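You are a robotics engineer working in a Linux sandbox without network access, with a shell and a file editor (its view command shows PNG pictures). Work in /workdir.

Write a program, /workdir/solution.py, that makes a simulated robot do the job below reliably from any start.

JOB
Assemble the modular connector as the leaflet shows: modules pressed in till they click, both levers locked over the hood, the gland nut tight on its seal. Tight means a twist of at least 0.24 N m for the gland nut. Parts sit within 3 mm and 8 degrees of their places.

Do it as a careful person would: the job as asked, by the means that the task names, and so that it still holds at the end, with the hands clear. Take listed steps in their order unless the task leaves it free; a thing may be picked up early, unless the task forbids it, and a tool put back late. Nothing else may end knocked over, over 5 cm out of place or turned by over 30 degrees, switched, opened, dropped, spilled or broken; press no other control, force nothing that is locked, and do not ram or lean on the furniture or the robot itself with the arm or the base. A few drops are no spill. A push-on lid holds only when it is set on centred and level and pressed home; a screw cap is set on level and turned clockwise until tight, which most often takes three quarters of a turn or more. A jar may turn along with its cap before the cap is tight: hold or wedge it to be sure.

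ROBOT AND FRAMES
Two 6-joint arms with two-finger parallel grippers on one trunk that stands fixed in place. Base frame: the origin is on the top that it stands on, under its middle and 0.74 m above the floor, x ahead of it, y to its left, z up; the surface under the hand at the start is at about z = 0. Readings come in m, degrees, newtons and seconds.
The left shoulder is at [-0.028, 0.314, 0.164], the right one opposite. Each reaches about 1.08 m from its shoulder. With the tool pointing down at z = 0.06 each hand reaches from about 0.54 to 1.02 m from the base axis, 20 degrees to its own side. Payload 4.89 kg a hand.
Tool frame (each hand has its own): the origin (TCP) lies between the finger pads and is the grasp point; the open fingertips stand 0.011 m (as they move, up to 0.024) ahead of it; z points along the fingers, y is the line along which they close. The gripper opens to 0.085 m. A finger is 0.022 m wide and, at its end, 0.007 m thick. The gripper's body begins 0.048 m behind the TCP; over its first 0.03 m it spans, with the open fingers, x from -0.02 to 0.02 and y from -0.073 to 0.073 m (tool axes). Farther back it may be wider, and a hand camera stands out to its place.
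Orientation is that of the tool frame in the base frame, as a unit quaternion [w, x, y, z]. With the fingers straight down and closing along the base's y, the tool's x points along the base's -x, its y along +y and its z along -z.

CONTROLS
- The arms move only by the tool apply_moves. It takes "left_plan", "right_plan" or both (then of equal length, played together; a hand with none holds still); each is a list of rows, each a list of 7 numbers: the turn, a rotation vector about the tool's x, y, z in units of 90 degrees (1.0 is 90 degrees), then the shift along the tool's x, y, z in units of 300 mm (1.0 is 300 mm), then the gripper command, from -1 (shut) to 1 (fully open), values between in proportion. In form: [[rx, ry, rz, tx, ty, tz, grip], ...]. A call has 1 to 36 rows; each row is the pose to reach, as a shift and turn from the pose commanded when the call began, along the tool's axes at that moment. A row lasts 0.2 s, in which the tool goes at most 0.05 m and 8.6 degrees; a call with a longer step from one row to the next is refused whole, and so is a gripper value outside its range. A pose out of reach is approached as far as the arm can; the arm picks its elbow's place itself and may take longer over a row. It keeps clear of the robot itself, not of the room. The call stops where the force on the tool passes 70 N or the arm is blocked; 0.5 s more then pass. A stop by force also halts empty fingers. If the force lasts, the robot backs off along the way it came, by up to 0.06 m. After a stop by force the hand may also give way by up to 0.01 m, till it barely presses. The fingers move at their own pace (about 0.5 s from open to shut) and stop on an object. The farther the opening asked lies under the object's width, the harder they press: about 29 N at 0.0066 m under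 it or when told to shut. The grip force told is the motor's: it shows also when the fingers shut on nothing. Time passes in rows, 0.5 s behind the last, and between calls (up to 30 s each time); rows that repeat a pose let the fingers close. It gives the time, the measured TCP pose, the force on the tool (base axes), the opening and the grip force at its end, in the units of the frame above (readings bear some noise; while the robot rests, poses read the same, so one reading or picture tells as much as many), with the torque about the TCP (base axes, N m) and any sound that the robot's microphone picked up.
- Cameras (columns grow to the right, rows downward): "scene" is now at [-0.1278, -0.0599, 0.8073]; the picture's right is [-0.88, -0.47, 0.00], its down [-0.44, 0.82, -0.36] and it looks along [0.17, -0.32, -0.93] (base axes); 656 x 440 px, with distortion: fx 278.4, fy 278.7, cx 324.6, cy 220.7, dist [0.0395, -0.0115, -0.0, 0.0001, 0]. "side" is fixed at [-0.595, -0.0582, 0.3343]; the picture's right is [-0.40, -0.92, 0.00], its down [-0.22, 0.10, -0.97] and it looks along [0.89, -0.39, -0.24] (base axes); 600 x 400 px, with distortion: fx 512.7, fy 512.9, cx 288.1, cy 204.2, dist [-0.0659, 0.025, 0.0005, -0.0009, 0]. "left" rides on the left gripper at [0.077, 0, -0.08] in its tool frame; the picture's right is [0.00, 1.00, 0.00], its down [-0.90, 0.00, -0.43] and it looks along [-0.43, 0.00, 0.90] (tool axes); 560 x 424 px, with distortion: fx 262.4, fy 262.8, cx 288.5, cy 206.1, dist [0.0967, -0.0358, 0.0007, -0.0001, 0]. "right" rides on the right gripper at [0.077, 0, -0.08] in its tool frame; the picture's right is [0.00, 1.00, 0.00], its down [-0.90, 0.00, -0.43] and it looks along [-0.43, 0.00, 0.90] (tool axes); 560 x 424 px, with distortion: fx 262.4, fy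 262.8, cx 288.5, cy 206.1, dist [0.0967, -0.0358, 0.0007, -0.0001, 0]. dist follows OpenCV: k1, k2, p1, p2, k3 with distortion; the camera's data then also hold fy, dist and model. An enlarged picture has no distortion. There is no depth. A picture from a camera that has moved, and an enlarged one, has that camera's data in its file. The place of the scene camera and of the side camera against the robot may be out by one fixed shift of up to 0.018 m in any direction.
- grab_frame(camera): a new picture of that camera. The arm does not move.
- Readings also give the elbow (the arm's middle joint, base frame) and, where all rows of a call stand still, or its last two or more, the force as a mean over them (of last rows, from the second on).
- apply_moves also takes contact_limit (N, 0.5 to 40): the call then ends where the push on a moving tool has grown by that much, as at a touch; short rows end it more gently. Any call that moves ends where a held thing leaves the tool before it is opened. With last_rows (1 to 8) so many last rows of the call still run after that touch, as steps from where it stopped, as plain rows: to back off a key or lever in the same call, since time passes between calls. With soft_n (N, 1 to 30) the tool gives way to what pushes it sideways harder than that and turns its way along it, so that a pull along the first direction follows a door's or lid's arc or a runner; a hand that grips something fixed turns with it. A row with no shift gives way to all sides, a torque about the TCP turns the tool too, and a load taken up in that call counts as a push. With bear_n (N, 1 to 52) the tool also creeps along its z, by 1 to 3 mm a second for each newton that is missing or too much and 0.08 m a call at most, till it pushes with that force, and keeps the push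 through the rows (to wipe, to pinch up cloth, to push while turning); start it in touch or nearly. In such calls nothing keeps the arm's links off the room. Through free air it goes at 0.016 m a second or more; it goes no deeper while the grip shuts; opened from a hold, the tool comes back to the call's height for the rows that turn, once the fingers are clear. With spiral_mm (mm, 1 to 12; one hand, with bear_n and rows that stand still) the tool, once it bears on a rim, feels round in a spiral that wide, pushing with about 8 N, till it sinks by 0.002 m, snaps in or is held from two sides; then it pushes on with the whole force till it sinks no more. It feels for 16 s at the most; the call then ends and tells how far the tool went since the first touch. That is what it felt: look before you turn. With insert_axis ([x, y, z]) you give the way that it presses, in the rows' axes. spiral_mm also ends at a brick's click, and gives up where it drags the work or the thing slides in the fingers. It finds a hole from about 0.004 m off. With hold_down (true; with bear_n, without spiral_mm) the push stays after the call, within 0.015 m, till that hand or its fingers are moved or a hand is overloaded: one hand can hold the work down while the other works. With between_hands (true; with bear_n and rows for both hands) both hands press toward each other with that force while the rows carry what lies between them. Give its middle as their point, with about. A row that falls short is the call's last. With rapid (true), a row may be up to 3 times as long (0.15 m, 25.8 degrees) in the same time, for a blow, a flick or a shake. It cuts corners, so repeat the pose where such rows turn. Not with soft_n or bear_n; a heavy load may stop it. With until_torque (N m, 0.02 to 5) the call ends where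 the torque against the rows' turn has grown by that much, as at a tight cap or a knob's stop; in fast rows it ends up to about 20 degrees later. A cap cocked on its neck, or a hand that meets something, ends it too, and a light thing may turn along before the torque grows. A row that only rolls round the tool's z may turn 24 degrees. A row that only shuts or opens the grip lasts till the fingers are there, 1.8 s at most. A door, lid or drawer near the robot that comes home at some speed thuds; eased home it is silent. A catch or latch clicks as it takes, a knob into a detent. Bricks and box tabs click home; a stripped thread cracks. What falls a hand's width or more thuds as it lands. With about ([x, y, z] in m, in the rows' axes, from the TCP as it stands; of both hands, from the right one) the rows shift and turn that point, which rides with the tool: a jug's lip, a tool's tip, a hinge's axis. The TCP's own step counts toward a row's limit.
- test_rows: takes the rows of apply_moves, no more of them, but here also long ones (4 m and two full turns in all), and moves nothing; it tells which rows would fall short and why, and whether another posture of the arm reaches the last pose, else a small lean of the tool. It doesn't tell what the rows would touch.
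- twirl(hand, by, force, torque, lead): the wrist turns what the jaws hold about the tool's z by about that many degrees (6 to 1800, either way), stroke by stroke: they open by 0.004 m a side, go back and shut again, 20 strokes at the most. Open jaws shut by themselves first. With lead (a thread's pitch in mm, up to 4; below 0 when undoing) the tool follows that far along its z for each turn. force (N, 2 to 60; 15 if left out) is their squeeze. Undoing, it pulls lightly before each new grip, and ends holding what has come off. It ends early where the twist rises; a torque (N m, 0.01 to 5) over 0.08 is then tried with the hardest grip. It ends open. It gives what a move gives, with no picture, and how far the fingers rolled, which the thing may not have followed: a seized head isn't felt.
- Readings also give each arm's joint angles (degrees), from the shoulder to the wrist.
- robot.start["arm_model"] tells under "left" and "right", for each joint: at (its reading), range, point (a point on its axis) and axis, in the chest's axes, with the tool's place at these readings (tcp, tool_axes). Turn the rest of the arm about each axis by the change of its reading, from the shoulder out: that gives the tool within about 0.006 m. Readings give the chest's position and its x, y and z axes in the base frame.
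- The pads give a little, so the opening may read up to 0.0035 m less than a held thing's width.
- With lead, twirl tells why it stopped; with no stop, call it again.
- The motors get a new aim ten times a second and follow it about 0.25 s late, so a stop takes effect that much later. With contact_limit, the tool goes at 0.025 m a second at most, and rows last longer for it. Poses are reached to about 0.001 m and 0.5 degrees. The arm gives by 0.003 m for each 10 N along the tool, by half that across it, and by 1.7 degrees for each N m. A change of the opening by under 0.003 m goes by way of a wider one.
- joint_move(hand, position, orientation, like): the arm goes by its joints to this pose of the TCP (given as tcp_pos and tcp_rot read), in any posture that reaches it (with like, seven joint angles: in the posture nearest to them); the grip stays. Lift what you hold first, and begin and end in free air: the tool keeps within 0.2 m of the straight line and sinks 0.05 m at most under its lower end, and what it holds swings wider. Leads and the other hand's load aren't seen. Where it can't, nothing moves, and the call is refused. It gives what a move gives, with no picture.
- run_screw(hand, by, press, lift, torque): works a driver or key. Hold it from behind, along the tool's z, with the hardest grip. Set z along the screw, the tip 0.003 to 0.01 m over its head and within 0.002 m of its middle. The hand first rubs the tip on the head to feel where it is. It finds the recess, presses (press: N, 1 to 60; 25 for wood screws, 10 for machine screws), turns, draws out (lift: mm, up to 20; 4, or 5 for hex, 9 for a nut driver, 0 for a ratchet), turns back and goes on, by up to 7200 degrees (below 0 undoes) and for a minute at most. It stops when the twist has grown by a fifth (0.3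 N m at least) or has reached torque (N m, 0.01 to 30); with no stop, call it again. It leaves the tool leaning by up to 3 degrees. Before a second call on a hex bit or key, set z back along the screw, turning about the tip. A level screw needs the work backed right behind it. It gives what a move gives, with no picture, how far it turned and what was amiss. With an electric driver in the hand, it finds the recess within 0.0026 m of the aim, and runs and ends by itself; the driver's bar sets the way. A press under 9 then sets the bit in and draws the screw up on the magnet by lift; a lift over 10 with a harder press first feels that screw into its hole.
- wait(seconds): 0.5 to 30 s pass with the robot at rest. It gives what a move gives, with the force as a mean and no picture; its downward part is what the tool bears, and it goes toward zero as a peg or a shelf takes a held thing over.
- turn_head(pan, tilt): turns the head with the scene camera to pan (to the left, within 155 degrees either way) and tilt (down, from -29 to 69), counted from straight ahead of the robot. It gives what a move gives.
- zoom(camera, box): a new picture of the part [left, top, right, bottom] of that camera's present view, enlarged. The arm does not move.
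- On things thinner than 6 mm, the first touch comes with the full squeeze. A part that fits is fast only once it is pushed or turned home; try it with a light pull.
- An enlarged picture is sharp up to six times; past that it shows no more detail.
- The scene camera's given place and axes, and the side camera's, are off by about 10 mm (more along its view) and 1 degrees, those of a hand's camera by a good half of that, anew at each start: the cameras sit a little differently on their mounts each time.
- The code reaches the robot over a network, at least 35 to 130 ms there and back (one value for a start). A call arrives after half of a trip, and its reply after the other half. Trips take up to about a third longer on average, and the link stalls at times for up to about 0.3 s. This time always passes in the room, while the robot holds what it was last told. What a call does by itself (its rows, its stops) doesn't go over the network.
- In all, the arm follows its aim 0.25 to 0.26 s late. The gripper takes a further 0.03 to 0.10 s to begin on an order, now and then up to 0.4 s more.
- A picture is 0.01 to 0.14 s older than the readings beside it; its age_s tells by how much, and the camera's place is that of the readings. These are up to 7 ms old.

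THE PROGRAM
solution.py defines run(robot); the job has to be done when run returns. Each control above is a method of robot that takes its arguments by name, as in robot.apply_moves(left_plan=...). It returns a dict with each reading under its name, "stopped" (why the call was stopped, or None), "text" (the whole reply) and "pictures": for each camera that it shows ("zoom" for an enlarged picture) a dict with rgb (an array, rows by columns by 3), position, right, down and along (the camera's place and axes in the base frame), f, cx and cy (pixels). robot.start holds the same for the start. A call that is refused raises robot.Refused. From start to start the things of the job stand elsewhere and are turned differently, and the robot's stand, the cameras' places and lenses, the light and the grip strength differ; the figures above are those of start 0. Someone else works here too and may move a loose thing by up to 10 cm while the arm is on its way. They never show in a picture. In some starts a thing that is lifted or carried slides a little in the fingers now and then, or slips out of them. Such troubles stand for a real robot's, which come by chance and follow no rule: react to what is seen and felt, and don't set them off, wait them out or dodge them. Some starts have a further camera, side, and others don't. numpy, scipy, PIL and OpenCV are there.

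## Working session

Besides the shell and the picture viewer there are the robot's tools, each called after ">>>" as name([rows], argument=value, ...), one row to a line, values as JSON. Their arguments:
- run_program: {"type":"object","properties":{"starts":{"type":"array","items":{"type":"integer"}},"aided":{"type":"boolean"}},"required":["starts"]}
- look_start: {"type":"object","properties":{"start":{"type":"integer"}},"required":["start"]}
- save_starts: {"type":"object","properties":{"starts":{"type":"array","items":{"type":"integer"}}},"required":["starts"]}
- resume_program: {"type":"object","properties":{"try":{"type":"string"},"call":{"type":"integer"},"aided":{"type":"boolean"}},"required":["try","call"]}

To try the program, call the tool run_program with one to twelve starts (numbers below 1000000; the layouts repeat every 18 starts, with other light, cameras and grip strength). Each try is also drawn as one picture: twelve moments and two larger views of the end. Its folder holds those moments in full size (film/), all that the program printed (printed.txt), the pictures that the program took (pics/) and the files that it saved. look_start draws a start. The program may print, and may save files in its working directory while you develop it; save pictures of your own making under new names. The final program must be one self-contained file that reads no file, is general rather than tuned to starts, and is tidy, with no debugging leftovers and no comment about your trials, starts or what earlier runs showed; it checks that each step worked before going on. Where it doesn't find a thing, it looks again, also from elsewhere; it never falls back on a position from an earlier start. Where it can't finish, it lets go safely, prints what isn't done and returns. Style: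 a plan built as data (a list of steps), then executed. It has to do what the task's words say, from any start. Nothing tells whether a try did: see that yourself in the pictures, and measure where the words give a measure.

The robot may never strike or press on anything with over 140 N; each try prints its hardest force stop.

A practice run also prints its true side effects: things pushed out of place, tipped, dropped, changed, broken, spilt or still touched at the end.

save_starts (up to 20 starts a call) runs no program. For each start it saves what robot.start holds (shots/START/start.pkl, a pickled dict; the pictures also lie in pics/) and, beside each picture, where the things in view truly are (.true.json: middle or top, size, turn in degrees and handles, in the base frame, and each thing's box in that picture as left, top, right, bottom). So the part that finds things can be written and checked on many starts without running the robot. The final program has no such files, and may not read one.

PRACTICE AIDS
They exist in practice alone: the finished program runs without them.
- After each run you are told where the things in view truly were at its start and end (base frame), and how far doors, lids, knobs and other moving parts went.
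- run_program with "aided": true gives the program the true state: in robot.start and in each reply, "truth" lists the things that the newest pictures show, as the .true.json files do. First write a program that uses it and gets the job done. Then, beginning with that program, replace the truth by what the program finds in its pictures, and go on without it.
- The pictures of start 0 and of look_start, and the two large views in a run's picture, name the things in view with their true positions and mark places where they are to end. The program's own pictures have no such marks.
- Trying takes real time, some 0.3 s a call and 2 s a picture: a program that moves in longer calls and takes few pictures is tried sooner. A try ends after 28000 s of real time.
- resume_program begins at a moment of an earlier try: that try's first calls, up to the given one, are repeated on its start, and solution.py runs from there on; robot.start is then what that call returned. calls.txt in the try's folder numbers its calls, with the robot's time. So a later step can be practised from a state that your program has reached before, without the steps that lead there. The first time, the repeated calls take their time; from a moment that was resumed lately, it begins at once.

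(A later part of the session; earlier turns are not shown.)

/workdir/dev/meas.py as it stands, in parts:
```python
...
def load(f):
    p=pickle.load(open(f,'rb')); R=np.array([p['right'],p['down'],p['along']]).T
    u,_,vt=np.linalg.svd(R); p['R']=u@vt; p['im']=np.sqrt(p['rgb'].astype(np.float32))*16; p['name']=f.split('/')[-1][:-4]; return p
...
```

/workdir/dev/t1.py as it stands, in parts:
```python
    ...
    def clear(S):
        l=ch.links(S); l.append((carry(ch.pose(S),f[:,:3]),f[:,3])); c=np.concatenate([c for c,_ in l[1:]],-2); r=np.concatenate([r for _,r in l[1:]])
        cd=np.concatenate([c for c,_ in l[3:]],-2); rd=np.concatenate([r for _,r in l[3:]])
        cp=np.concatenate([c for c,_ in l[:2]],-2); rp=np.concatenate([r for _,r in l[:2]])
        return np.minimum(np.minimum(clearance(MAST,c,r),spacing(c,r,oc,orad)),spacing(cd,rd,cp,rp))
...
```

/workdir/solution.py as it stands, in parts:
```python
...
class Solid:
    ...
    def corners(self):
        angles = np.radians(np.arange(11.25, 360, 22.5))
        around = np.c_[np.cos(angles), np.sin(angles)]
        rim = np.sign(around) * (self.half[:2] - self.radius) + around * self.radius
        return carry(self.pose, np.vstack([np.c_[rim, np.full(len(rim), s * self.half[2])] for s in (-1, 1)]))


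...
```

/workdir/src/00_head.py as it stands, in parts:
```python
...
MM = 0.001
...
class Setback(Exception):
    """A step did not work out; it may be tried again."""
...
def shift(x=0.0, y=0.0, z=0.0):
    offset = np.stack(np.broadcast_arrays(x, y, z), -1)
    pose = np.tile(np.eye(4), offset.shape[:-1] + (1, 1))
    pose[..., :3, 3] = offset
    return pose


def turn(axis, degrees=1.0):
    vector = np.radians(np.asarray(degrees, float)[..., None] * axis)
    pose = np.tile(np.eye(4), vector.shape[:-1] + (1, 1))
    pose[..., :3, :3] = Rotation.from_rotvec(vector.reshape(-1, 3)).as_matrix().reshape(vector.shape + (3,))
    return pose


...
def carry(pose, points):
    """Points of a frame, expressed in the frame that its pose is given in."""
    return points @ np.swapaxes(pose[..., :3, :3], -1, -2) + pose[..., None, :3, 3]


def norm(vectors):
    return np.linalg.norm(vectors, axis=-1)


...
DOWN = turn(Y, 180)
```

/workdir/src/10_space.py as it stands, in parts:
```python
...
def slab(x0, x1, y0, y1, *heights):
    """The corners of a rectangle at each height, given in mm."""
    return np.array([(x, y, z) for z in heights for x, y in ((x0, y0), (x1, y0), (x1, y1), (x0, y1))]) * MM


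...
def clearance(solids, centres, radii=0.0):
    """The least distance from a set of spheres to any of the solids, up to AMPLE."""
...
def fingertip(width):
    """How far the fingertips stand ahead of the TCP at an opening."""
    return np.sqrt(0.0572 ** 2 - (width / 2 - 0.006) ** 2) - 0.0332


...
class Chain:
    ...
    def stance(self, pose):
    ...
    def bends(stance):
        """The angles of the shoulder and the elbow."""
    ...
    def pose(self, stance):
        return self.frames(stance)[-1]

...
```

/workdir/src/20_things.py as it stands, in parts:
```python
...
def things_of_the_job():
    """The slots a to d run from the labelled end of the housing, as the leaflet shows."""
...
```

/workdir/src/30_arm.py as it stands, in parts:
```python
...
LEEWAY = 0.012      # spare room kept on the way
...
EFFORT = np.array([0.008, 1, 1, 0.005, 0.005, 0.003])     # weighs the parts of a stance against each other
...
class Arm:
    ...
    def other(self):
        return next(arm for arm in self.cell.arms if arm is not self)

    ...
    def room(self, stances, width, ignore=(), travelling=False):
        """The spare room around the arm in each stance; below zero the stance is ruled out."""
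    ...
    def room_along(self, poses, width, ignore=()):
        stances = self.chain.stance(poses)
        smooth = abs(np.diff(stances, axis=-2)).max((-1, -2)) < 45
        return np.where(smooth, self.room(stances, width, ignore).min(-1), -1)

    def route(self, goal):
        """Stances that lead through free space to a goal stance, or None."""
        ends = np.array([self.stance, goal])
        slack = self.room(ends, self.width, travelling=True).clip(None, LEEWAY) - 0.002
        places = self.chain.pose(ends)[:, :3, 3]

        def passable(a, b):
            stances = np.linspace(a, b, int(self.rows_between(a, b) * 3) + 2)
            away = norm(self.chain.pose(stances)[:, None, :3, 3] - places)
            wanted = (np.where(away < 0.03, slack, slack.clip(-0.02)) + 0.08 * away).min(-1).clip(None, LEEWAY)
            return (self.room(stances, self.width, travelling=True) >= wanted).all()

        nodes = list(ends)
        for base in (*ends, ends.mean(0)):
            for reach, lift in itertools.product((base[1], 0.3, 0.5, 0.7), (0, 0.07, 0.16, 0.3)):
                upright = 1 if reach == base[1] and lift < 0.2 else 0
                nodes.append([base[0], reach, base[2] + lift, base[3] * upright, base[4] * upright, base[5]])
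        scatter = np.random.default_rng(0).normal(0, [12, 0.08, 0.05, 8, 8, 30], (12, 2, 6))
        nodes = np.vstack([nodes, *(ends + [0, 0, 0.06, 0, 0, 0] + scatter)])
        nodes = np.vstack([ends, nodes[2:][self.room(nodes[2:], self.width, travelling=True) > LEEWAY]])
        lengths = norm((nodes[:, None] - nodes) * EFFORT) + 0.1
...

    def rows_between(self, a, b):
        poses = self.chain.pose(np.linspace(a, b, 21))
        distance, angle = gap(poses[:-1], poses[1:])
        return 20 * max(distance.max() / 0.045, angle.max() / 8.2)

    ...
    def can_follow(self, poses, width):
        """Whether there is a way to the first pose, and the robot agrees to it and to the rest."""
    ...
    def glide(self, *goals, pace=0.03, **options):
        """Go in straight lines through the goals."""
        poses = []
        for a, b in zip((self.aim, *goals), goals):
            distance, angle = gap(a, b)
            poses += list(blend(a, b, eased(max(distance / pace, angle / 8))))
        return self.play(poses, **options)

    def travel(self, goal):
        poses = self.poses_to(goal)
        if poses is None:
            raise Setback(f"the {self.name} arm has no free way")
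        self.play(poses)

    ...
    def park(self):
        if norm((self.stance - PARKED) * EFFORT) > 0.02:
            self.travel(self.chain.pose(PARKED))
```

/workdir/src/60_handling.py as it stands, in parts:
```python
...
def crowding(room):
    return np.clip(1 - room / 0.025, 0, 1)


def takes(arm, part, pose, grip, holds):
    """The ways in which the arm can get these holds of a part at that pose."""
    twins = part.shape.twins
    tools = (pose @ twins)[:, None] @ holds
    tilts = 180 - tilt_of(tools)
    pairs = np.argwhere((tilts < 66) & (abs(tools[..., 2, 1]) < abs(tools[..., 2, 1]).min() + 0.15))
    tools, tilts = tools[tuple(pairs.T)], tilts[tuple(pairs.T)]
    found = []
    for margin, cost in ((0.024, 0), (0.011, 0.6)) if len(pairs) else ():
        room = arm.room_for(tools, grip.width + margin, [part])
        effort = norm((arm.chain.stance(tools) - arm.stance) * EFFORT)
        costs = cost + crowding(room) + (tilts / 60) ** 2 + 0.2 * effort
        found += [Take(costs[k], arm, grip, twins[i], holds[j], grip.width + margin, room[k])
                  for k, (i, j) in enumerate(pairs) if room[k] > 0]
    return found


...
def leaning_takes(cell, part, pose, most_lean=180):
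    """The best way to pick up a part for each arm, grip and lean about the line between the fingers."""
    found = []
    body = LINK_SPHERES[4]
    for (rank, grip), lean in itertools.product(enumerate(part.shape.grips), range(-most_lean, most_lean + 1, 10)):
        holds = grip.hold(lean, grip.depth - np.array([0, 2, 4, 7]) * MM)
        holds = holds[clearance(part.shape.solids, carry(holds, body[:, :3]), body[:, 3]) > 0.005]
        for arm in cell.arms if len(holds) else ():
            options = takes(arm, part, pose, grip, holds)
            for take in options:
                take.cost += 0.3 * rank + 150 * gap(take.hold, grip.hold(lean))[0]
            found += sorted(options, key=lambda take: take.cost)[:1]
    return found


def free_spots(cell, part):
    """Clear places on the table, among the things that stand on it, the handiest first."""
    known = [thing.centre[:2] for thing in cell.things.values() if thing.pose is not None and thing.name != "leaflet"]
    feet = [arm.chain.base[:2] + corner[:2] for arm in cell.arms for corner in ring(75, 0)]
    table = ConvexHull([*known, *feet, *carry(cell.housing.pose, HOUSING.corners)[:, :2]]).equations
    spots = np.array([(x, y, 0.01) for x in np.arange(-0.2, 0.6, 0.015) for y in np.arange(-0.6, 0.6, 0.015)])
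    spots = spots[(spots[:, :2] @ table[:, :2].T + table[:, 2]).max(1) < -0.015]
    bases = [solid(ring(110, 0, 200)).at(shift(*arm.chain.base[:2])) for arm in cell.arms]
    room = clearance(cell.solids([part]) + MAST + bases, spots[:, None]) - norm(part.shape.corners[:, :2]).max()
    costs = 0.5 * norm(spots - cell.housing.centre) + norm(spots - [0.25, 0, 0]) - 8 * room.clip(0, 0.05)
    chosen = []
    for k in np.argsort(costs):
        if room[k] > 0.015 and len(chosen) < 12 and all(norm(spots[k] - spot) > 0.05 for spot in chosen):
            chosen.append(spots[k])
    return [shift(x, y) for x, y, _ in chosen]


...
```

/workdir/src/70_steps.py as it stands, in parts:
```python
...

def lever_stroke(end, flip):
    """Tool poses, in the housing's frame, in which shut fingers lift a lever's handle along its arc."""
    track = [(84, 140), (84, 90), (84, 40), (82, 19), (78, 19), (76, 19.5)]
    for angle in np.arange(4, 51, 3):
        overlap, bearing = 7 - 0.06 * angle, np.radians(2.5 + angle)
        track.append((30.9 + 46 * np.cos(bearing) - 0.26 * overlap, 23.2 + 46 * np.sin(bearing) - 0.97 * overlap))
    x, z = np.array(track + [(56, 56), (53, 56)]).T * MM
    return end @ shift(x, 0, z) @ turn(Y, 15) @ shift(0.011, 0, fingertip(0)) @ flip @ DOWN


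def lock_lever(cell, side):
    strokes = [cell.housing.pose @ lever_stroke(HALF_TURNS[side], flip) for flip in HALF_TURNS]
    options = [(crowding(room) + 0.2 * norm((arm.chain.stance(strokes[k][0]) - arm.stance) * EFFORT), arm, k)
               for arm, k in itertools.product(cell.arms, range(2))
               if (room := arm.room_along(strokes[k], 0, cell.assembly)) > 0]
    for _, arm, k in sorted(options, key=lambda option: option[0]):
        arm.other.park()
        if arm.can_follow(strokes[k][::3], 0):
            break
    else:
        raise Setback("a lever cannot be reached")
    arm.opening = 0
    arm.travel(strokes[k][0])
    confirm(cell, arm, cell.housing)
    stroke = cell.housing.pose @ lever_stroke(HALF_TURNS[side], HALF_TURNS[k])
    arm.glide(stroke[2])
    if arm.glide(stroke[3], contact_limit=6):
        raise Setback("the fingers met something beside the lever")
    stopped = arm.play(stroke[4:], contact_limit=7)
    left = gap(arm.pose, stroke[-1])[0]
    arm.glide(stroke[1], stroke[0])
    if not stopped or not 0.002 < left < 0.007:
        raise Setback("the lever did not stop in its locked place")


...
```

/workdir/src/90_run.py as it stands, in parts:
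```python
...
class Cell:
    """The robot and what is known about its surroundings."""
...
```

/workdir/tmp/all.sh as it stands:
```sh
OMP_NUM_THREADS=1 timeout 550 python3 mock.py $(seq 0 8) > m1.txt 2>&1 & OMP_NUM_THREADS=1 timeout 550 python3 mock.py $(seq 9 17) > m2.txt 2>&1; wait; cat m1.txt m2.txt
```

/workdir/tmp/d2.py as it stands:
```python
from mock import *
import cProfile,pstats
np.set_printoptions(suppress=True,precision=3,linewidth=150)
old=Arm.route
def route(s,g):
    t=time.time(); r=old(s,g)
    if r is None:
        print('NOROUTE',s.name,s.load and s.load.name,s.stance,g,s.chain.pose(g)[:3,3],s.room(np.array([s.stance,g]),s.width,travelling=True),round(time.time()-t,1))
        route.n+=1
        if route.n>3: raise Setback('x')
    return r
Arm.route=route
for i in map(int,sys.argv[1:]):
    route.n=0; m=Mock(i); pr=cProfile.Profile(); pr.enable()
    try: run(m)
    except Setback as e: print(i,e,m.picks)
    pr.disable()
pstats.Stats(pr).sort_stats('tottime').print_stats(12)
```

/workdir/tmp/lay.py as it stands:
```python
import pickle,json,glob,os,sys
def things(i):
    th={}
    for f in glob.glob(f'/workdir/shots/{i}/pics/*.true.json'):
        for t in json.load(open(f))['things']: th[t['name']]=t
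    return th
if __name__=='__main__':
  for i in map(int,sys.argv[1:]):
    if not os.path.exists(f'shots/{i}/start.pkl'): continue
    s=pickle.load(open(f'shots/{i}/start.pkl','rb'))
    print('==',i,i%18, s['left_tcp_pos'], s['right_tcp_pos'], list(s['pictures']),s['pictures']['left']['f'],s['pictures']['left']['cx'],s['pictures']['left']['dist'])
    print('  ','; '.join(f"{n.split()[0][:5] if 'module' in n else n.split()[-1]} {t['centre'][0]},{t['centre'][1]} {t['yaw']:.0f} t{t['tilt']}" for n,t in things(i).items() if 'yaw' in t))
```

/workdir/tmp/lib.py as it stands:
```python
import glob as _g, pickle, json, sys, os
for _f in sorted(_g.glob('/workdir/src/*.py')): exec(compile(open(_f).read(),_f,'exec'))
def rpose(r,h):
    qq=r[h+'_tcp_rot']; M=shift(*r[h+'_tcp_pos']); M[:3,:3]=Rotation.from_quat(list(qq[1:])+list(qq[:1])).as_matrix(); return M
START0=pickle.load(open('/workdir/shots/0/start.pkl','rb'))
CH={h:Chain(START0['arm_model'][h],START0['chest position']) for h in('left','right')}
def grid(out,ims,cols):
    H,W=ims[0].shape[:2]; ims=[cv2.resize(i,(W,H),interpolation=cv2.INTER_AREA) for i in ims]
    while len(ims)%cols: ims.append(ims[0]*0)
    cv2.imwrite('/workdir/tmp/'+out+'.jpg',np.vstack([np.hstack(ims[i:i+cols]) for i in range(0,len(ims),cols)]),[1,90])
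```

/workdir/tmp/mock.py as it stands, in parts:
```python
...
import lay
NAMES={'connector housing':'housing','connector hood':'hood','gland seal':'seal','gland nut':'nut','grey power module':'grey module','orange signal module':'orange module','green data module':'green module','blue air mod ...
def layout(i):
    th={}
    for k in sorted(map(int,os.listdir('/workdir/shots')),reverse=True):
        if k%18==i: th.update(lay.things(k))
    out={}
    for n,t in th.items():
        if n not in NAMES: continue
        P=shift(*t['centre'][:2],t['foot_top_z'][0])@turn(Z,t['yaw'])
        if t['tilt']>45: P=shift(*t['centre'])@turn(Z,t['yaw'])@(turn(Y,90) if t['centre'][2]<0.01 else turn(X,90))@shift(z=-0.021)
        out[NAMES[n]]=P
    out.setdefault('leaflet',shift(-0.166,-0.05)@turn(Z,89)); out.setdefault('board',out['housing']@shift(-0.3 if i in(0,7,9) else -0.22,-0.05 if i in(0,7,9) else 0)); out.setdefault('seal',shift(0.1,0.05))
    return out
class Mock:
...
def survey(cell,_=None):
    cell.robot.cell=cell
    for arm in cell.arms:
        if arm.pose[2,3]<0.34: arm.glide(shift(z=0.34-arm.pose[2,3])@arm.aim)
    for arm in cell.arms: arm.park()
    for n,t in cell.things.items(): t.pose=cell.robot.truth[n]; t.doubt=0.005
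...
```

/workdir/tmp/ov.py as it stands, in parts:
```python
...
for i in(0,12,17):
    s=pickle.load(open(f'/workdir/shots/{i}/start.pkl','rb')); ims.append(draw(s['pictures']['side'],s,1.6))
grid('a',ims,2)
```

```bash
cd /workdir/tmp; cat > d3.py <<'EOF'
from mock import *
np.set_printoptions(suppress=True,precision=3,linewidth=150)
for i,k,e in[(3,1,1),(10,1,1),(9,0,0)]:
    m=Mock(i); cell=Cell(m); survey(cell); a=cell.arms[k]
    S=a.chain.stance(cell.housing.pose@lever_stroke(HALF_TURNS[e],HALF_TURNS[0])); print(S[:4],a.chain.bends(S)[1])
EOF
python3 d3.py;  OMP_NUM_THREADS=1 timeout 500 python3 d2.py 0 3 4 8 9 16 2>&1 | cut -c1-220 | head -32
```

```text
[[64.52   0.875  0.23  14.333  4.469 16.958]
 [64.52   0.875  0.18  14.333  4.469 16.958]
 [64.52   0.875  0.13  14.333  4.469 16.958]
 [64.56   0.873  0.109 14.33   4.479 16.996]] [ 0.    20.068 27.702 30.826 32.664 33.504 33.806 33.713 33.67  33.68  33.74  33.852 34.013 34.224 34.482 34.786 35.134 35.524 35.953 36.419 36.92
 37.453 38.329 39.443]
[[65.691  0.884  0.23  14.531  3.763 14.211]
 [65.691  0.884  0.18  14.531  3.763 14.211]
 [65.691  0.884  0.13  14.531  3.763 14.211]
 [65.724  0.882  0.109 14.529  3.772 14.243]] [ 0.    10.259 21.56  25.437 27.678 28.685 29.053 28.95  28.909 28.929 29.009 29.15  29.35  29.608 29.92  30.285 30.7   31.163 31.669 32.215 32.799
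 33.417 34.419 35.682]
[[61.178  0.873  0.23  13.631  6.322 24.422]
 [61.178  0.873  0.18  13.631  6.322 24.422]
 [61.178  0.873  0.13  13.631  6.322 24.422]
 [61.234  0.871  0.109 13.625  6.335 24.477]] [ 6.241 22.25  29.306 32.201 33.839 34.589 34.848 34.749 34.696 34.69  34.729 34.815 34.945 35.12  35.339 35.599 35.899 36.239 36.615 37.025 37.469
 37.943 38.736 39.754]
NOROUTE left None [-160.      0.4     0.42   -0.      0.     -0.  ] [68.539  0.693  0.213 -0.    -0.    23.539] [ 0.189 -0.274  0.135] [0.043 0.042] 1.5
NOROUTE left None [-160.      0.4     0.42   -0.      0.     -0.  ] [  68.539    0.693    0.213    0.       0.    -156.461] [ 0.189 -0.274  0.135] [0.043 0.042] 1.5
NOROUTE left None [-160.      0.4     0.42   -0.      0.     -0.  ] [  68.539    0.693    0.213    0.       0.    -156.461] [ 0.189 -0.274  0.135] [0.043 0.042] 1.4
NOROUTE left None [-160.      0.4     0.42   -0.      0.     -0.  ] [68.539  0.693  0.213 -0.    -0.    23.539] [ 0.189 -0.274  0.135] [0.043 0.042] 1.4
0 x ['r:green@10', 'r:seal@10']
NOROUTE right None [-160.      0.4     0.42   -0.      0.     -0.  ] [67.768  0.75   0.213 -0.    -0.    20.768] [0.22  0.325 0.135] [0.043 0.034] 1.5
NOROUTE right None [-160.      0.4     0.42   -0.      0.     -0.  ] [  67.768    0.75     0.213    0.       0.    -159.232] [0.22  0.325 0.135] [0.043 0.034] 1.5
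NOROUTE right None [-160.      0.4     0.42   -0.      0.     -0.  ] [  67.768    0.75     0.213    0.       0.    -159.232] [0.22  0.325 0.135] [0.043 0.034] 1.5
NOROUTE right None [-160.      0.4     0.42   -0.      0.     -0.  ] [67.768  0.75   0.213 -0.    -0.    20.768] [0.22  0.325 0.135] [0.043 0.034] 1.2
3 x ['l:grey@0']
NOROUTE right None [-160.      0.4     0.42   -0.      0.     -0.  ] [ 65.945   0.423   0.127 -11.63   48.985 105.258] [-0.044  0.124  0.135] [0.043 0.006] 1.5
NOROUTE right None [-160.      0.4     0.42   -0.      0.     -0.  ] [ 65.945   0.423   0.127 -11.63   48.985 105.258] [-0.044  0.124  0.135] [0.043 0.006] 1.4
4 the hood cannot be reached ['l:orange@0', 'l:green@0']
8 the hood cannot be reached []
NOROUTE left None [-160.      0.4     0.42   -0.      0.     -0.  ] [ 68.168   0.575   0.192  -3.147   9.497 -71.571] [ 0.117 -0.191  0.117] [0.043 0.04 ] 1.5
NOROUTE left None [64.819  0.617  0.209  9.965  0.836  4.747] [-160.      0.4     0.42   -0.      0.     -0.  ] [-0.27   0.683  0.342] [0.043 0.043] 1.3
9 the left arm has no free way ['l:green@10', 'l:green@30', 'l:blue@10']
NOROUTE right None [-160.      0.4     0.42   -0.      0.     -0.  ] [ 63.95    0.536   0.197  -0.     -0.    -51.05 ] [0.175 0.12  0.119] [0.043 0.043] 1.4
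NOROUTE right None [-160.      0.4     0.42   -0.      0.     -0.  ] [ 63.95    0.536   0.197  -0.     -0.    128.95 ] [0.175 0.12  0.119] [0.043 0.043] 1.5
NOROUTE right None [-160.      0.4     0.42   -0.      0.     -0.  ] [ 63.95    0.536   0.197  -0.     -0.    -36.05 ] [0.175 0.12  0.119] [0.043 0.043] 1.5
NOROUTE right None [-160.      0.4     0.42   -0.      0.     -0.  ] [ 63.95    0.536   0.197  -0.     -0.    143.95 ] [0.175 0.12  0.119] [0.043 0.043] 1.4
16 x ['l:grey@20', 'l:seal@30']
         6064519 function calls (6063704 primitive calls) in 10.047 seconds

   Ordered by: internal time
   List reduced from 382 to 12 due to restriction <12>

   ncalls  tottime  percall  cumtime  percall filename:lineno(function)
   208117    1.408    0.000    1.408    0.000 {method 'reduce' of 'numpy.ufunc' objects}
     2913    0.999    0.000    2.812    0.001 /workdir/src/10_space.py:51(clearance)
    45376    0.652    0.000    1.132    0.000 /workdir/src/00_head.py:33(turn)
     4179    0.608    0.000    1.382    0.000 /workdir/src/10_space.py:70(spacing)
```

```bash
cd /workdir/tmp; python3 - <<'EOF'
s=open('/workdir/src/30_arm.py').read()
a=s.index('        nodes = list(ends)'); b=s.index('    def rows_between')
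s=s[:a]+'''        if passable(*ends):
            return ends
        trees = [[ends[0]]], [[ends[1]]]
        for stance in self.stopovers(ends):
            reached = []
            for tree in trees:
                nearest = sorted(tree, key=lambda branch: norm((branch[-1] - stance) * EFFORT))[:2]
                branch = next((branch for branch in nearest if passable(branch[-1], stance)), None)
                if branch:
                    tree.append(branch + [stance])
                    reached.append(branch)
            if len(reached) == 2:
                way, rest = [ends[0]], reached[0][1:] + [stance] + reached[1][::-1]
                while rest:
                    far = next(k for k in reversed(range(len(rest))) if k == 0 or passable(way[-1], rest[k]))
                    way, rest = way + [rest[far]], rest[far + 1:]
                return np.array(way)
        return None

    def stopovers(self, ends):
        """Free stances to try between two others: above them at first, then ever farther afield."""
        dice, count = np.random.default_rng(0), 200
        above = [np.minimum(ends * [1, 1, 1, lean, lean, 1] + [0, 0, lift, 0, 0, 0], [180, reach, 0.5, 90, 90, 180])
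                 for lift, lean, reach in ((0.05, 1, 0.8), (0.05, 0, 0.4), (0.25, 0, 0.65))]
        shares = dice.uniform(-0.5, 1.5, (count, 1)).clip(0, 1)
        scatter = dice.normal(0, [25, 0.2, 0.2, 20, 20, 60], (count, 6)) * np.linspace(0.3, 1, count)[:, None]
        scatter[:, 2] = abs(scatter[:, 2])
        stances = np.vstack([*above, ends[0] + shares * (ends[1] - ends[0]) + scatter])
        return stances[self.room(stances, self.width, travelling=True) > LEEWAY][:70]

'''+s[b:]
open('/workdir/src/30_arm.py','w').write(s)
s=open('/workdir/src/60_handling.py').read()
s=s.replace("spots[:, None]) - norm(part.shape.corners[:, :2]).max()","spots[:, None], norm(part.shape.corners[:, :2]).max())")
open('/workdir/src/60_handling.py','w').write(s)
s=open('/workdir/src/70_steps.py').read()
s=s.replace("(84, 140), (84, 90), (84, 40)","(84, 90), (84, 65), (84, 40)")
s=s.replace("    return end @ shift(x, 0, z) @ turn(Y, 15)","    lean = np.minimum(7.5 * np.arange(len(x)), 15)\n    return end @ shift(x, 0, z) @ turn(Y, lean)")
open('/workdir/src/70_steps.py','w').write(s)
EOF
bash all.sh
```

```text
0 ok cpu 4 sim 457 calls 162 r:green@10 r:seal@10 l:grey@0 l:orange@0 l:green@0 l:blue@0 l:hood@0 l:seal@0 l:nut@0 . . . .
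1 ok cpu 4 sim 495 calls 175 l:grey@40 l:blue@10 l:blue@40 r:grey@0 r:orange@0 r:green@0 r:blue@0 r:hood@0 r:seal@0 r:nut@0 . . . .
2 ok cpu 1 sim 400 calls 150 r:nut@30 r:grey@0 r:orange@0 r:green@0 r:blue@0 r:hood@0 r:seal@0 r:nut@0 . . . .
3 ok cpu 3 sim 461 calls 164 l:grey@0 l:orange@0 r:grey@0 r:orange@0 r:green@0 r:blue@0 r:hood@0 r:seal@0 r:nut@0 . . . .
4 a lever cannot be reached cpu 8 sim 382 calls 133 l:orange@0 l:green@0 l:hood@0 l:seal@20 r:grey@0 r:orange@0 r:green@0 r:blue@0 r:hood@0
5 ok cpu 6 sim 525 calls 184 l:grey@0 l:orange@0 l:orange@40 l:blue@0 r:grey@0 r:orange@0 r:green@0 r:blue@0 r:hood@0 r:seal@0 r:nut@0 . . . .
6 ok cpu 2 sim 481 calls 162 r:blue@20 r:grey@0 l:orange@0 r:green@0 r:blue@0 r:hood@0 l:seal@0 r:nut@0 . . . .
7 ok cpu 6 sim 522 calls 183 r:grey@0 r:hood@10 r:seal@0 l:grey@0 l:orange@0 l:green@0 l:blue@0 l:hood@0 l:seal@0 l:nut@0 . . . . .
8 ok cpu 2 sim 432 calls 156 l:hood@10 l:grey@0 l:orange@0 l:green@0 l:blue@0 l:hood@0 r:seal@0 l:nut@0 . . . .
9 ok cpu 11 sim 633 calls 204 l:green@10 l:green@40 l:blue@10 r:hood@0 r:nut@30 l:grey@0 l:orange@0 l:green@0 l:blue@0 l:hood@0 l:seal@0 l:nut@0 . . . .
10 ok cpu 4 sim 491 calls 179 l:grey@10 l:orange@0 l:green@0 r:grey@0 r:orange@0 r:green@0 r:blue@0 r:hood@0 r:seal@0 r:nut@0 . . . . .
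11 ok cpu 5 sim 515 calls 180 l:grey@0 l:orange@40 l:green@40 r:grey@0 r:orange@0 r:green@0 r:blue@0 r:hood@0 r:seal@0 r:nut@0 . . . .
12 ok cpu 2 sim 409 calls 151 l:orange@30 r:grey@0 r:orange@0 r:green@0 r:blue@0 r:hood@0 r:seal@0 r:nut@0 . . . .
13 ok cpu 6 sim 535 calls 186 l:orange@0 l:orange@40 l:green@10 l:blue@0 r:grey@0 r:orange@0 r:green@0 r:blue@0 r:hood@0 r:seal@0 r:nut@0 . . . .
14 ok cpu 2 sim 445 calls 165 l:orange@10 r:nut@20 r:grey@0 r:orange@0 r:green@0 r:blue@0 r:hood@0 r:seal@0 r:nut@0 . . . .
15 the fingers did not close squarely on the blue module cpu 2 sim 81 calls 23 l:green@0
16 a lever cannot be reached cpu 5 sim 291 calls 110 l:grey@20 l:seal@30 r:grey@0 r:orange@0 r:green@0 r:blue@0 r:hood@0
17 ok cpu 1 sim 421 calls 148 l:grey@0 l:orange@0 l:green@0 l:blue@0 r:hood@0 r:seal@0 l:nut@0 . . . .
```

```bash
cd /workdir/tmp; python3 - <<'EOF'
s=open('/workdir/src/70_steps.py').read()
a=s.index('def lever_stroke'); b=s.index('    arm.glide(stroke[2])')
s=s[:a]+'''def lever_stroke(roll):
    """Tool poses, in the housing's frame, in which shut fingers lift a lever's handle along its arc.

    The track, in mm, is that of the fingertips' inner edge. The tool leans outward so as to wedge
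    under the handle, and may roll to one side to keep the arm clear.
    """
    track = [(84, 90), (84, 65), (84, 40), (82, 19), (78, 19), (76, 19.5)]
    for angle in np.arange(4, 51, 3):
        overlap, bearing = 7 - 0.06 * angle, np.radians(2.5 + angle)
        track.append((30.9 + 46 * np.cos(bearing) - 0.26 * overlap, 23.2 + 46 * np.sin(bearing) - 0.97 * overlap))
    x, z = np.array(track + [(56, 56), (53, 56)]).T * MM
    lean = np.minimum(7.5 * np.arange(len(x)), 15)
    return shift(x, 0, z + 0.1 * MM * abs(roll)) @ turn(Y, lean) @ turn(X, roll) @ shift(0.011, 0, fingertip(0)) @ DOWN


def lock_lever(cell, side):
    options = []
    for arm, roll, flip in itertools.product(cell.arms, range(-30, 31, 10), HALF_TURNS):
        stroke = HALF_TURNS[side] @ lever_stroke(roll) @ flip
        room = arm.room_along(cell.housing.pose @ stroke, 0, cell.assembly)
        if room > 0:
            options.append((crowding(room) + abs(roll) / 30 + arm.effort(cell.housing.pose @ stroke[0]), arm, stroke))
    for _, arm, stroke in sorted(options, key=lambda option: option[0]):
        arm.other.park()
        if arm.can_follow(cell.housing.pose @ stroke[::3], 0):
            break
    else:
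        raise Setback("a lever cannot be reached")
    arm.opening = 0
    arm.travel(cell.housing.pose @ stroke[0])
    confirm(cell, arm, cell.housing)
    stroke = cell.housing.pose @ stroke
'''+s[b:]
open('/workdir/src/70_steps.py','w').write(s)
s=open('/workdir/src/30_arm.py').read()
s=s.replace('''    def route(self, goal):''','''    def effort(self, goals):
        return 0.2 * norm((self.chain.stance(goals) - self.stance) * EFFORT)

    def route(self, goal):''')
open('/workdir/src/30_arm.py','w').write(s)
s=open('/workdir/src/60_handling.py').read()
s=s.replace('''        effort = norm((arm.chain.stance(tools) - arm.stance) * EFFORT)
''','').replace("0.2 * effort","arm.effort(tools)")
open('/workdir/src/60_handling.py','w').write(s)
EOF
grep -o '{"name": "blue air[^}]*}' ../shots/15/pics/*scene.true.json; grep -ho '{"name": "[a-z]* [a-z]* module[^}]*"tilt": 90[^}]*}' ../shots/{1,5,9,11,12,31}/pics/*.true.json | cut -c1-170 | sort -u; python3 mock.py 4 16
```

```text
{"name": "blue air module", "centre": [0.283, 0.086, 0.007], "size": [0.015, 0.03, 0.042], "yaw": -11.0, "tilt": 90, "foot_top_z": [0.0, 0.015], "box": [311, 226, 328, 240]}
{"name": "blue air module", "centre": [0.341, 0.509, 0.007], "size": [0.015, 0.03, 0.042], "yaw": -101.0, "tilt": 90, "foot_top_z": [0.0, 0.015], "box": [221, 237, 238, 2
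{"name": "blue air module", "centre": [0.341, 0.509, 0.007], "size": [0.015, 0.03, 0.042], "yaw": -101.0, "tilt": 90, "foot_top_z": [0.0, 0.015], "box": [55, 156, 102, 18
{"name": "blue air module", "centre": [0.341, 0.509, 0.007], "size": [0.015, 0.03, 0.042], "yaw": -101.0, "tilt": 90, "foot_top_z": [0.0, 0.015]}
{"name": "green data module", "centre": [-0.053, -0.355, 0.007], "size": [0.015, 0.03, 0.042], "yaw": -51.0, "tilt": 90, "foot_top_z": [0.0, 0.015], "box": [361, 250, 376
{"name": "green data module", "centre": [-0.053, -0.355, 0.007], "size": [0.015, 0.03, 0.042], "yaw": -51.0, "tilt": 90, "foot_top_z": [0.0, 0.015], "box": [422, 227, 447
{"name": "green data module", "centre": [-0.053, -0.355, 0.007], "size": [0.015, 0.03, 0.042], "yaw": -51.0, "tilt": 90, "foot_top_z": [0.0, 0.015]}
{"name": "green data module", "centre": [0.069, 0.297, 0.007], "size": [0.015, 0.03, 0.042], "yaw": -115.0, "tilt": 90, "foot_top_z": [0.0, 0.015], "box": [270, 215, 289,
{"name": "green data module", "centre": [0.069, 0.297, 0.007], "size": [0.015, 0.03, 0.042], "yaw": -115.0, "tilt": 90, "foot_top_z": [0.0, 0.015], "box": [273, 238, 291,
{"name": "green data module", "centre": [0.069, 0.297, 0.007], "size": [0.015, 0.03, 0.042], "yaw": -115.0, "tilt": 90, "foot_top_z": [0.0, 0.015]}
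{"name": "grey power module", "centre": [0.335, 0.357, 0.007], "size": [0.015, 0.03, 0.042], "yaw": -15.0, "tilt": 90, "foot_top_z": [0.0, 0.015], "box": [269, 246, 287, 
{"name": "grey power module", "centre": [0.335, 0.357, 0.007], "size": [0.015, 0.03, 0.042], "yaw": -15.0, "tilt": 90, "foot_top_z": [0.0, 0.015], "box": [329, 145, 343, 
{"name": "grey power module", "centre": [0.335, 0.357, 0.007], "size": [0.015, 0.03, 0.042], "yaw": -15.0, "tilt": 90, "foot_top_z": [0.0, 0.015]}
{"name": "orange signal module", "centre": [0.267, -0.165, 0.007], "size": [0.015, 0.03, 0.042], "yaw": -166.0, "tilt": 90, "foot_top_z": [0.0, 0.015], "box": [176, 314, 
{"name": "orange signal module", "centre": [0.267, -0.165, 0.007], "size": [0.015, 0.03, 0.042], "yaw": -166.0, "tilt": 90, "foot_top_z": [0.0, 0.015], "box": [432, 214, 
{"name": "orange signal module", "centre": [0.267, -0.165, 0.007], "size": [0.015, 0.03, 0.042], "yaw": -166.0, "tilt": 90, "foot_top_z": [0.0, 0.015]}
{"name": "orange signal module", "centre": [0.362, 0.594, 0.007], "size": [0.015, 0.03, 0.042], "yaw": 0.0, "tilt": 90, "foot_top_z": [0.0, 0.015], "box": [248, 331, 277,
{"name": "orange signal module", "centre": [0.362, 0.594, 0.007], "size": [0.015, 0.03, 0.042], "yaw": 0.0, "tilt": 90, "foot_top_z": [0.0, 0.015], "box": [323, 97, 359, 
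{"name": "orange signal module", "centre": [0.362, 0.594, 0.007], "size": [0.015, 0.03, 0.042], "yaw": 0.0, "tilt": 90, "foot_top_z": [0.0, 0.015]}
{"name": "orange signal module", "centre": [0.437, 0.421, 0.007], "size": [0.015, 0.03, 0.042], "yaw": -47.0, "tilt": 90, "foot_top_z": [0.0, 0.015], "box": [283, 307, 31
{"name": "orange signal module", "centre": [0.437, 0.421, 0.007], "size": [0.015, 0.03, 0.042], "yaw": -47.0, "tilt": 90, "foot_top_z": [0.0, 0.015], "box": [313, 129, 32
{"name": "orange signal module", "centre": [0.437, 0.421, 0.007], "size": [0.015, 0.03, 0.042], "yaw": -47.0, "tilt": 90, "foot_top_z": [0.0, 0.015], "box": [56, 216, 94,
{"name": "orange signal module", "centre": [0.437, 0.421, 0.007], "size": [0.015, 0.03, 0.042], "yaw": -47.0, "tilt": 90, "foot_top_z": [0.0, 0.015]}
{"name": "orange signal module", "centre": [0.442, 0.422, 0.007], "size": [0.015, 0.03, 0.042], "yaw": 69.0, "tilt": 90, "foot_top_z": [0.0, 0.015], "box": [121, 313, 158
{"name": "orange signal module", "centre": [0.442, 0.422, 0.007], "size": [0.015, 0.03, 0.042], "yaw": 69.0, "tilt": 90, "foot_top_z": [0.0, 0.015], "box": [236, 127, 272
{"name": "orange signal module", "centre": [0.442, 0.422, 0.007], "size": [0.015, 0.03, 0.042], "yaw": 69.0, "tilt": 90, "foot_top_z": [0.0, 0.015], "box": [307, 145, 321
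{"name": "orange signal module", "centre": [0.442, 0.422, 0.007], "size": [0.015, 0.03, 0.042], "yaw": 69.0, "tilt": 90, "foot_top_z": [0.0, 0.015], "box": [509, 154, 553
4 ok cpu 14 sim 588 calls 197 l:orange@0 l:green@0 l:hood@0 l:seal@20 r:grey@0 r:orange@0 r:green@0 r:blue@0 r:hood@0 r:seal@0 r:nut@0 . . . .
16 ok cpu 9 sim 493 calls 173 l:grey@20 l:seal@30 r:grey@0 r:orange@0 r:green@0 r:blue@0 r:hood@0 r:seal@0 r:nut@0 . . . .
```

```bash
cd /workdir/tmp; python3 - <<'EOF'
s=open('/workdir/src/60_handling.py').read()
s=s.replace('''        holds = holds[clearance(part.shape.solids, carry(holds, body[:, :3]), body[:, 3]) > 0.005]
''','''        pads = slab(-9, 9, 0, 0, 0, -5) + fingertip(grip.width) * Z
        bite = -clearance(part.shape.solids, carry(holds, np.vstack([pads, pads * Z])))
        holds = holds[(bite > 0.0045) & (clearance(part.shape.solids, carry(holds, body[:, :3]), body[:, 3]) > 0.005)]
''')
open('/workdir/src/60_handling.py','w').write(s)
EOF
cat > col.py <<'EOF'
from mock import *
im=np.full((900,1100,3),255,np.uint8); TH=things_of_the_job()
COL={'hood':(90,90,90),'grey module':(160,160,160),'orange module':(0,140,255),'green module':(0,180,0),'blue module':(255,0,0),'seal':(0,0,220),'nut':(200,0,200),'board':(0,200,200),'table':(255,200,100),'shadow':(0,0,0),'label':(0,100,100)}
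def pt(u,v): return int(550+u*200),int(450-v*200)
for k in np.arange(-2.5,2.6,0.5): cv2.line(im,pt(k,-3),pt(k,3),(220,)*3); cv2.line(im,pt(-3,k),pt(3,k),(220,)*3); cv2.putText(im,str(k),pt(k,-2.2),0,0.4,0); cv2.putText(im,str(k),pt(-2.7,k),0,0.4,0)
for i in sorted(map(int,os.listdir('/workdir/shots'))):
    s=pickle.load(open(f'/workdir/shots/{i}/start.pkl','rb')); L=layout(i%18)
    for c,p in s['pictures'].items():
        if c=='side': continue
        rgb=cv2.GaussianBlur(p['rgb'].astype(np.float32),(0,0),0.7); lg=np.log(rgb+8); uv=np.dstack([lg[...,0]-lg[...,1],lg[...,2]-lg[...,1]])
        m=(uv[...,1]-uv[...,0]>0.25)&(rgb[...,2]>40)
        if m.mean()<0.05: continue
        tb=np.median(uv[m],0); cv2.circle(im,pt(*tb),3,COL['table'],-1)
        if c=='scene': print(i,tb.round(2),np.median(rgb[m],0).round(),(np.percentile(uv[m]@[-1,1],[5,95])).round(2),end=' | ')
        for t in json.load(open(f'/workdir/shots/{i}/pics/000_{c}.true.json'))['things']:
            n=NAMES.get(t['name'])
            if n not in COL or 'box' not in t: continue
            l,u,r,b=t['box']; x=uv[u:b+1,l:r+1].reshape(-1,2)
            if len(x)<30: continue
            d=norm(x-tb); x=x[d>np.percentile(d,55)]; cv2.circle(im,pt(*np.median(x,0)),2,COL[n],-1)
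cv2.imwrite('a.jpg',im)
EOF
python3 col.py
```

```text
0 [-0.34  0.26] [ 74. 108. 144.] [0.44 0.67] | 1 [-0.3   0.24] [ 83. 115. 150.] [0.4 0.6] | 2 [-0.28  0.17] [58. 80. 96.] [0.34 0.51] | 3 [-0.2   0.15] [ 72.  90. 106.] [0.29 0.42] | 4 [-0.29  0.2 ] [ 69.  96. 119.] [0.35 0.54] | 5 [-0.28  0.22] [ 70.  96. 122.] [0.36 0.56] | 6 [-0.32  0.31] [ 76. 107. 150.] [0.32 0.7 ] | 7 [-0.32  0.3 ] [ 79. 111. 155.] [0.37 0.69] | 8 [-0.28  0.21] [ 87. 116. 147.] [0.32 0.57] | 9 [-0.37  0.28] [ 72. 109. 148.] [0.29 0.73] | 10 [-0.28  0.2 ] [ 70.  96. 118.] [0.29 0.53] | 11 [-0.34  0.21] [ 85. 122. 155.] [0.36 0.65] | 12 [-0.33  0.24] [ 88. 125. 162.] [0.33 0.67] | 14 [-0.29  0.19] [ 70.  95. 116.] [0.31 0.53] | 15 [-0.28  0.19] [ 66.  88. 110.] [0.34 0.54] | 16 [-0.25  0.18] [ 90. 117. 143.] [0.34 0.51] | 17 [-0.32  0.26] [ 74. 106. 142.] [0.32 0.67] | 18 [-0.26  0.16] [ 94. 125. 149.] [0.28 0.51] | 19 [-0.26  0.19] [ 97. 125. 152.] [0.35 0.51] | 20 [-0.28  0.27] [ 67.  93. 124.] [0.4  0.62] | 23 [-0.31  0.27] [ 72. 103. 139.] [0.39 0.64] | 27 [-0.3   0.17] [ 78. 109. 129.] [0.37 0.55] | 29 [-0.28  0.2 ] [ 80. 108. 134.] [0.39 0.54] | 30 [-0.26  0.15] [ 86. 114. 134.] [0.31 0.49] | 31 [-0.29  0.26] [ 86. 116. 153.] [0.32 0.62] | 33 [-0.29  0.22] [ 77. 108. 135.] [0.35 0.57] | 36 [-0.26  0.21] [ 93. 124. 155.] [0.35 0.55] | 37 [-0.29  0.2 ] [ 96. 133. 165.] [0.38 0.55] | 49 [-0.21  0.17] [ 85. 105. 127.] [0.3  0.45] | 67 [-0.28  0.24] [ 59.  83. 108.] [0.42 0.59] | 1001 [-0.3   0.24] [ 74. 102. 131.] [0.42 0.62] | 
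```

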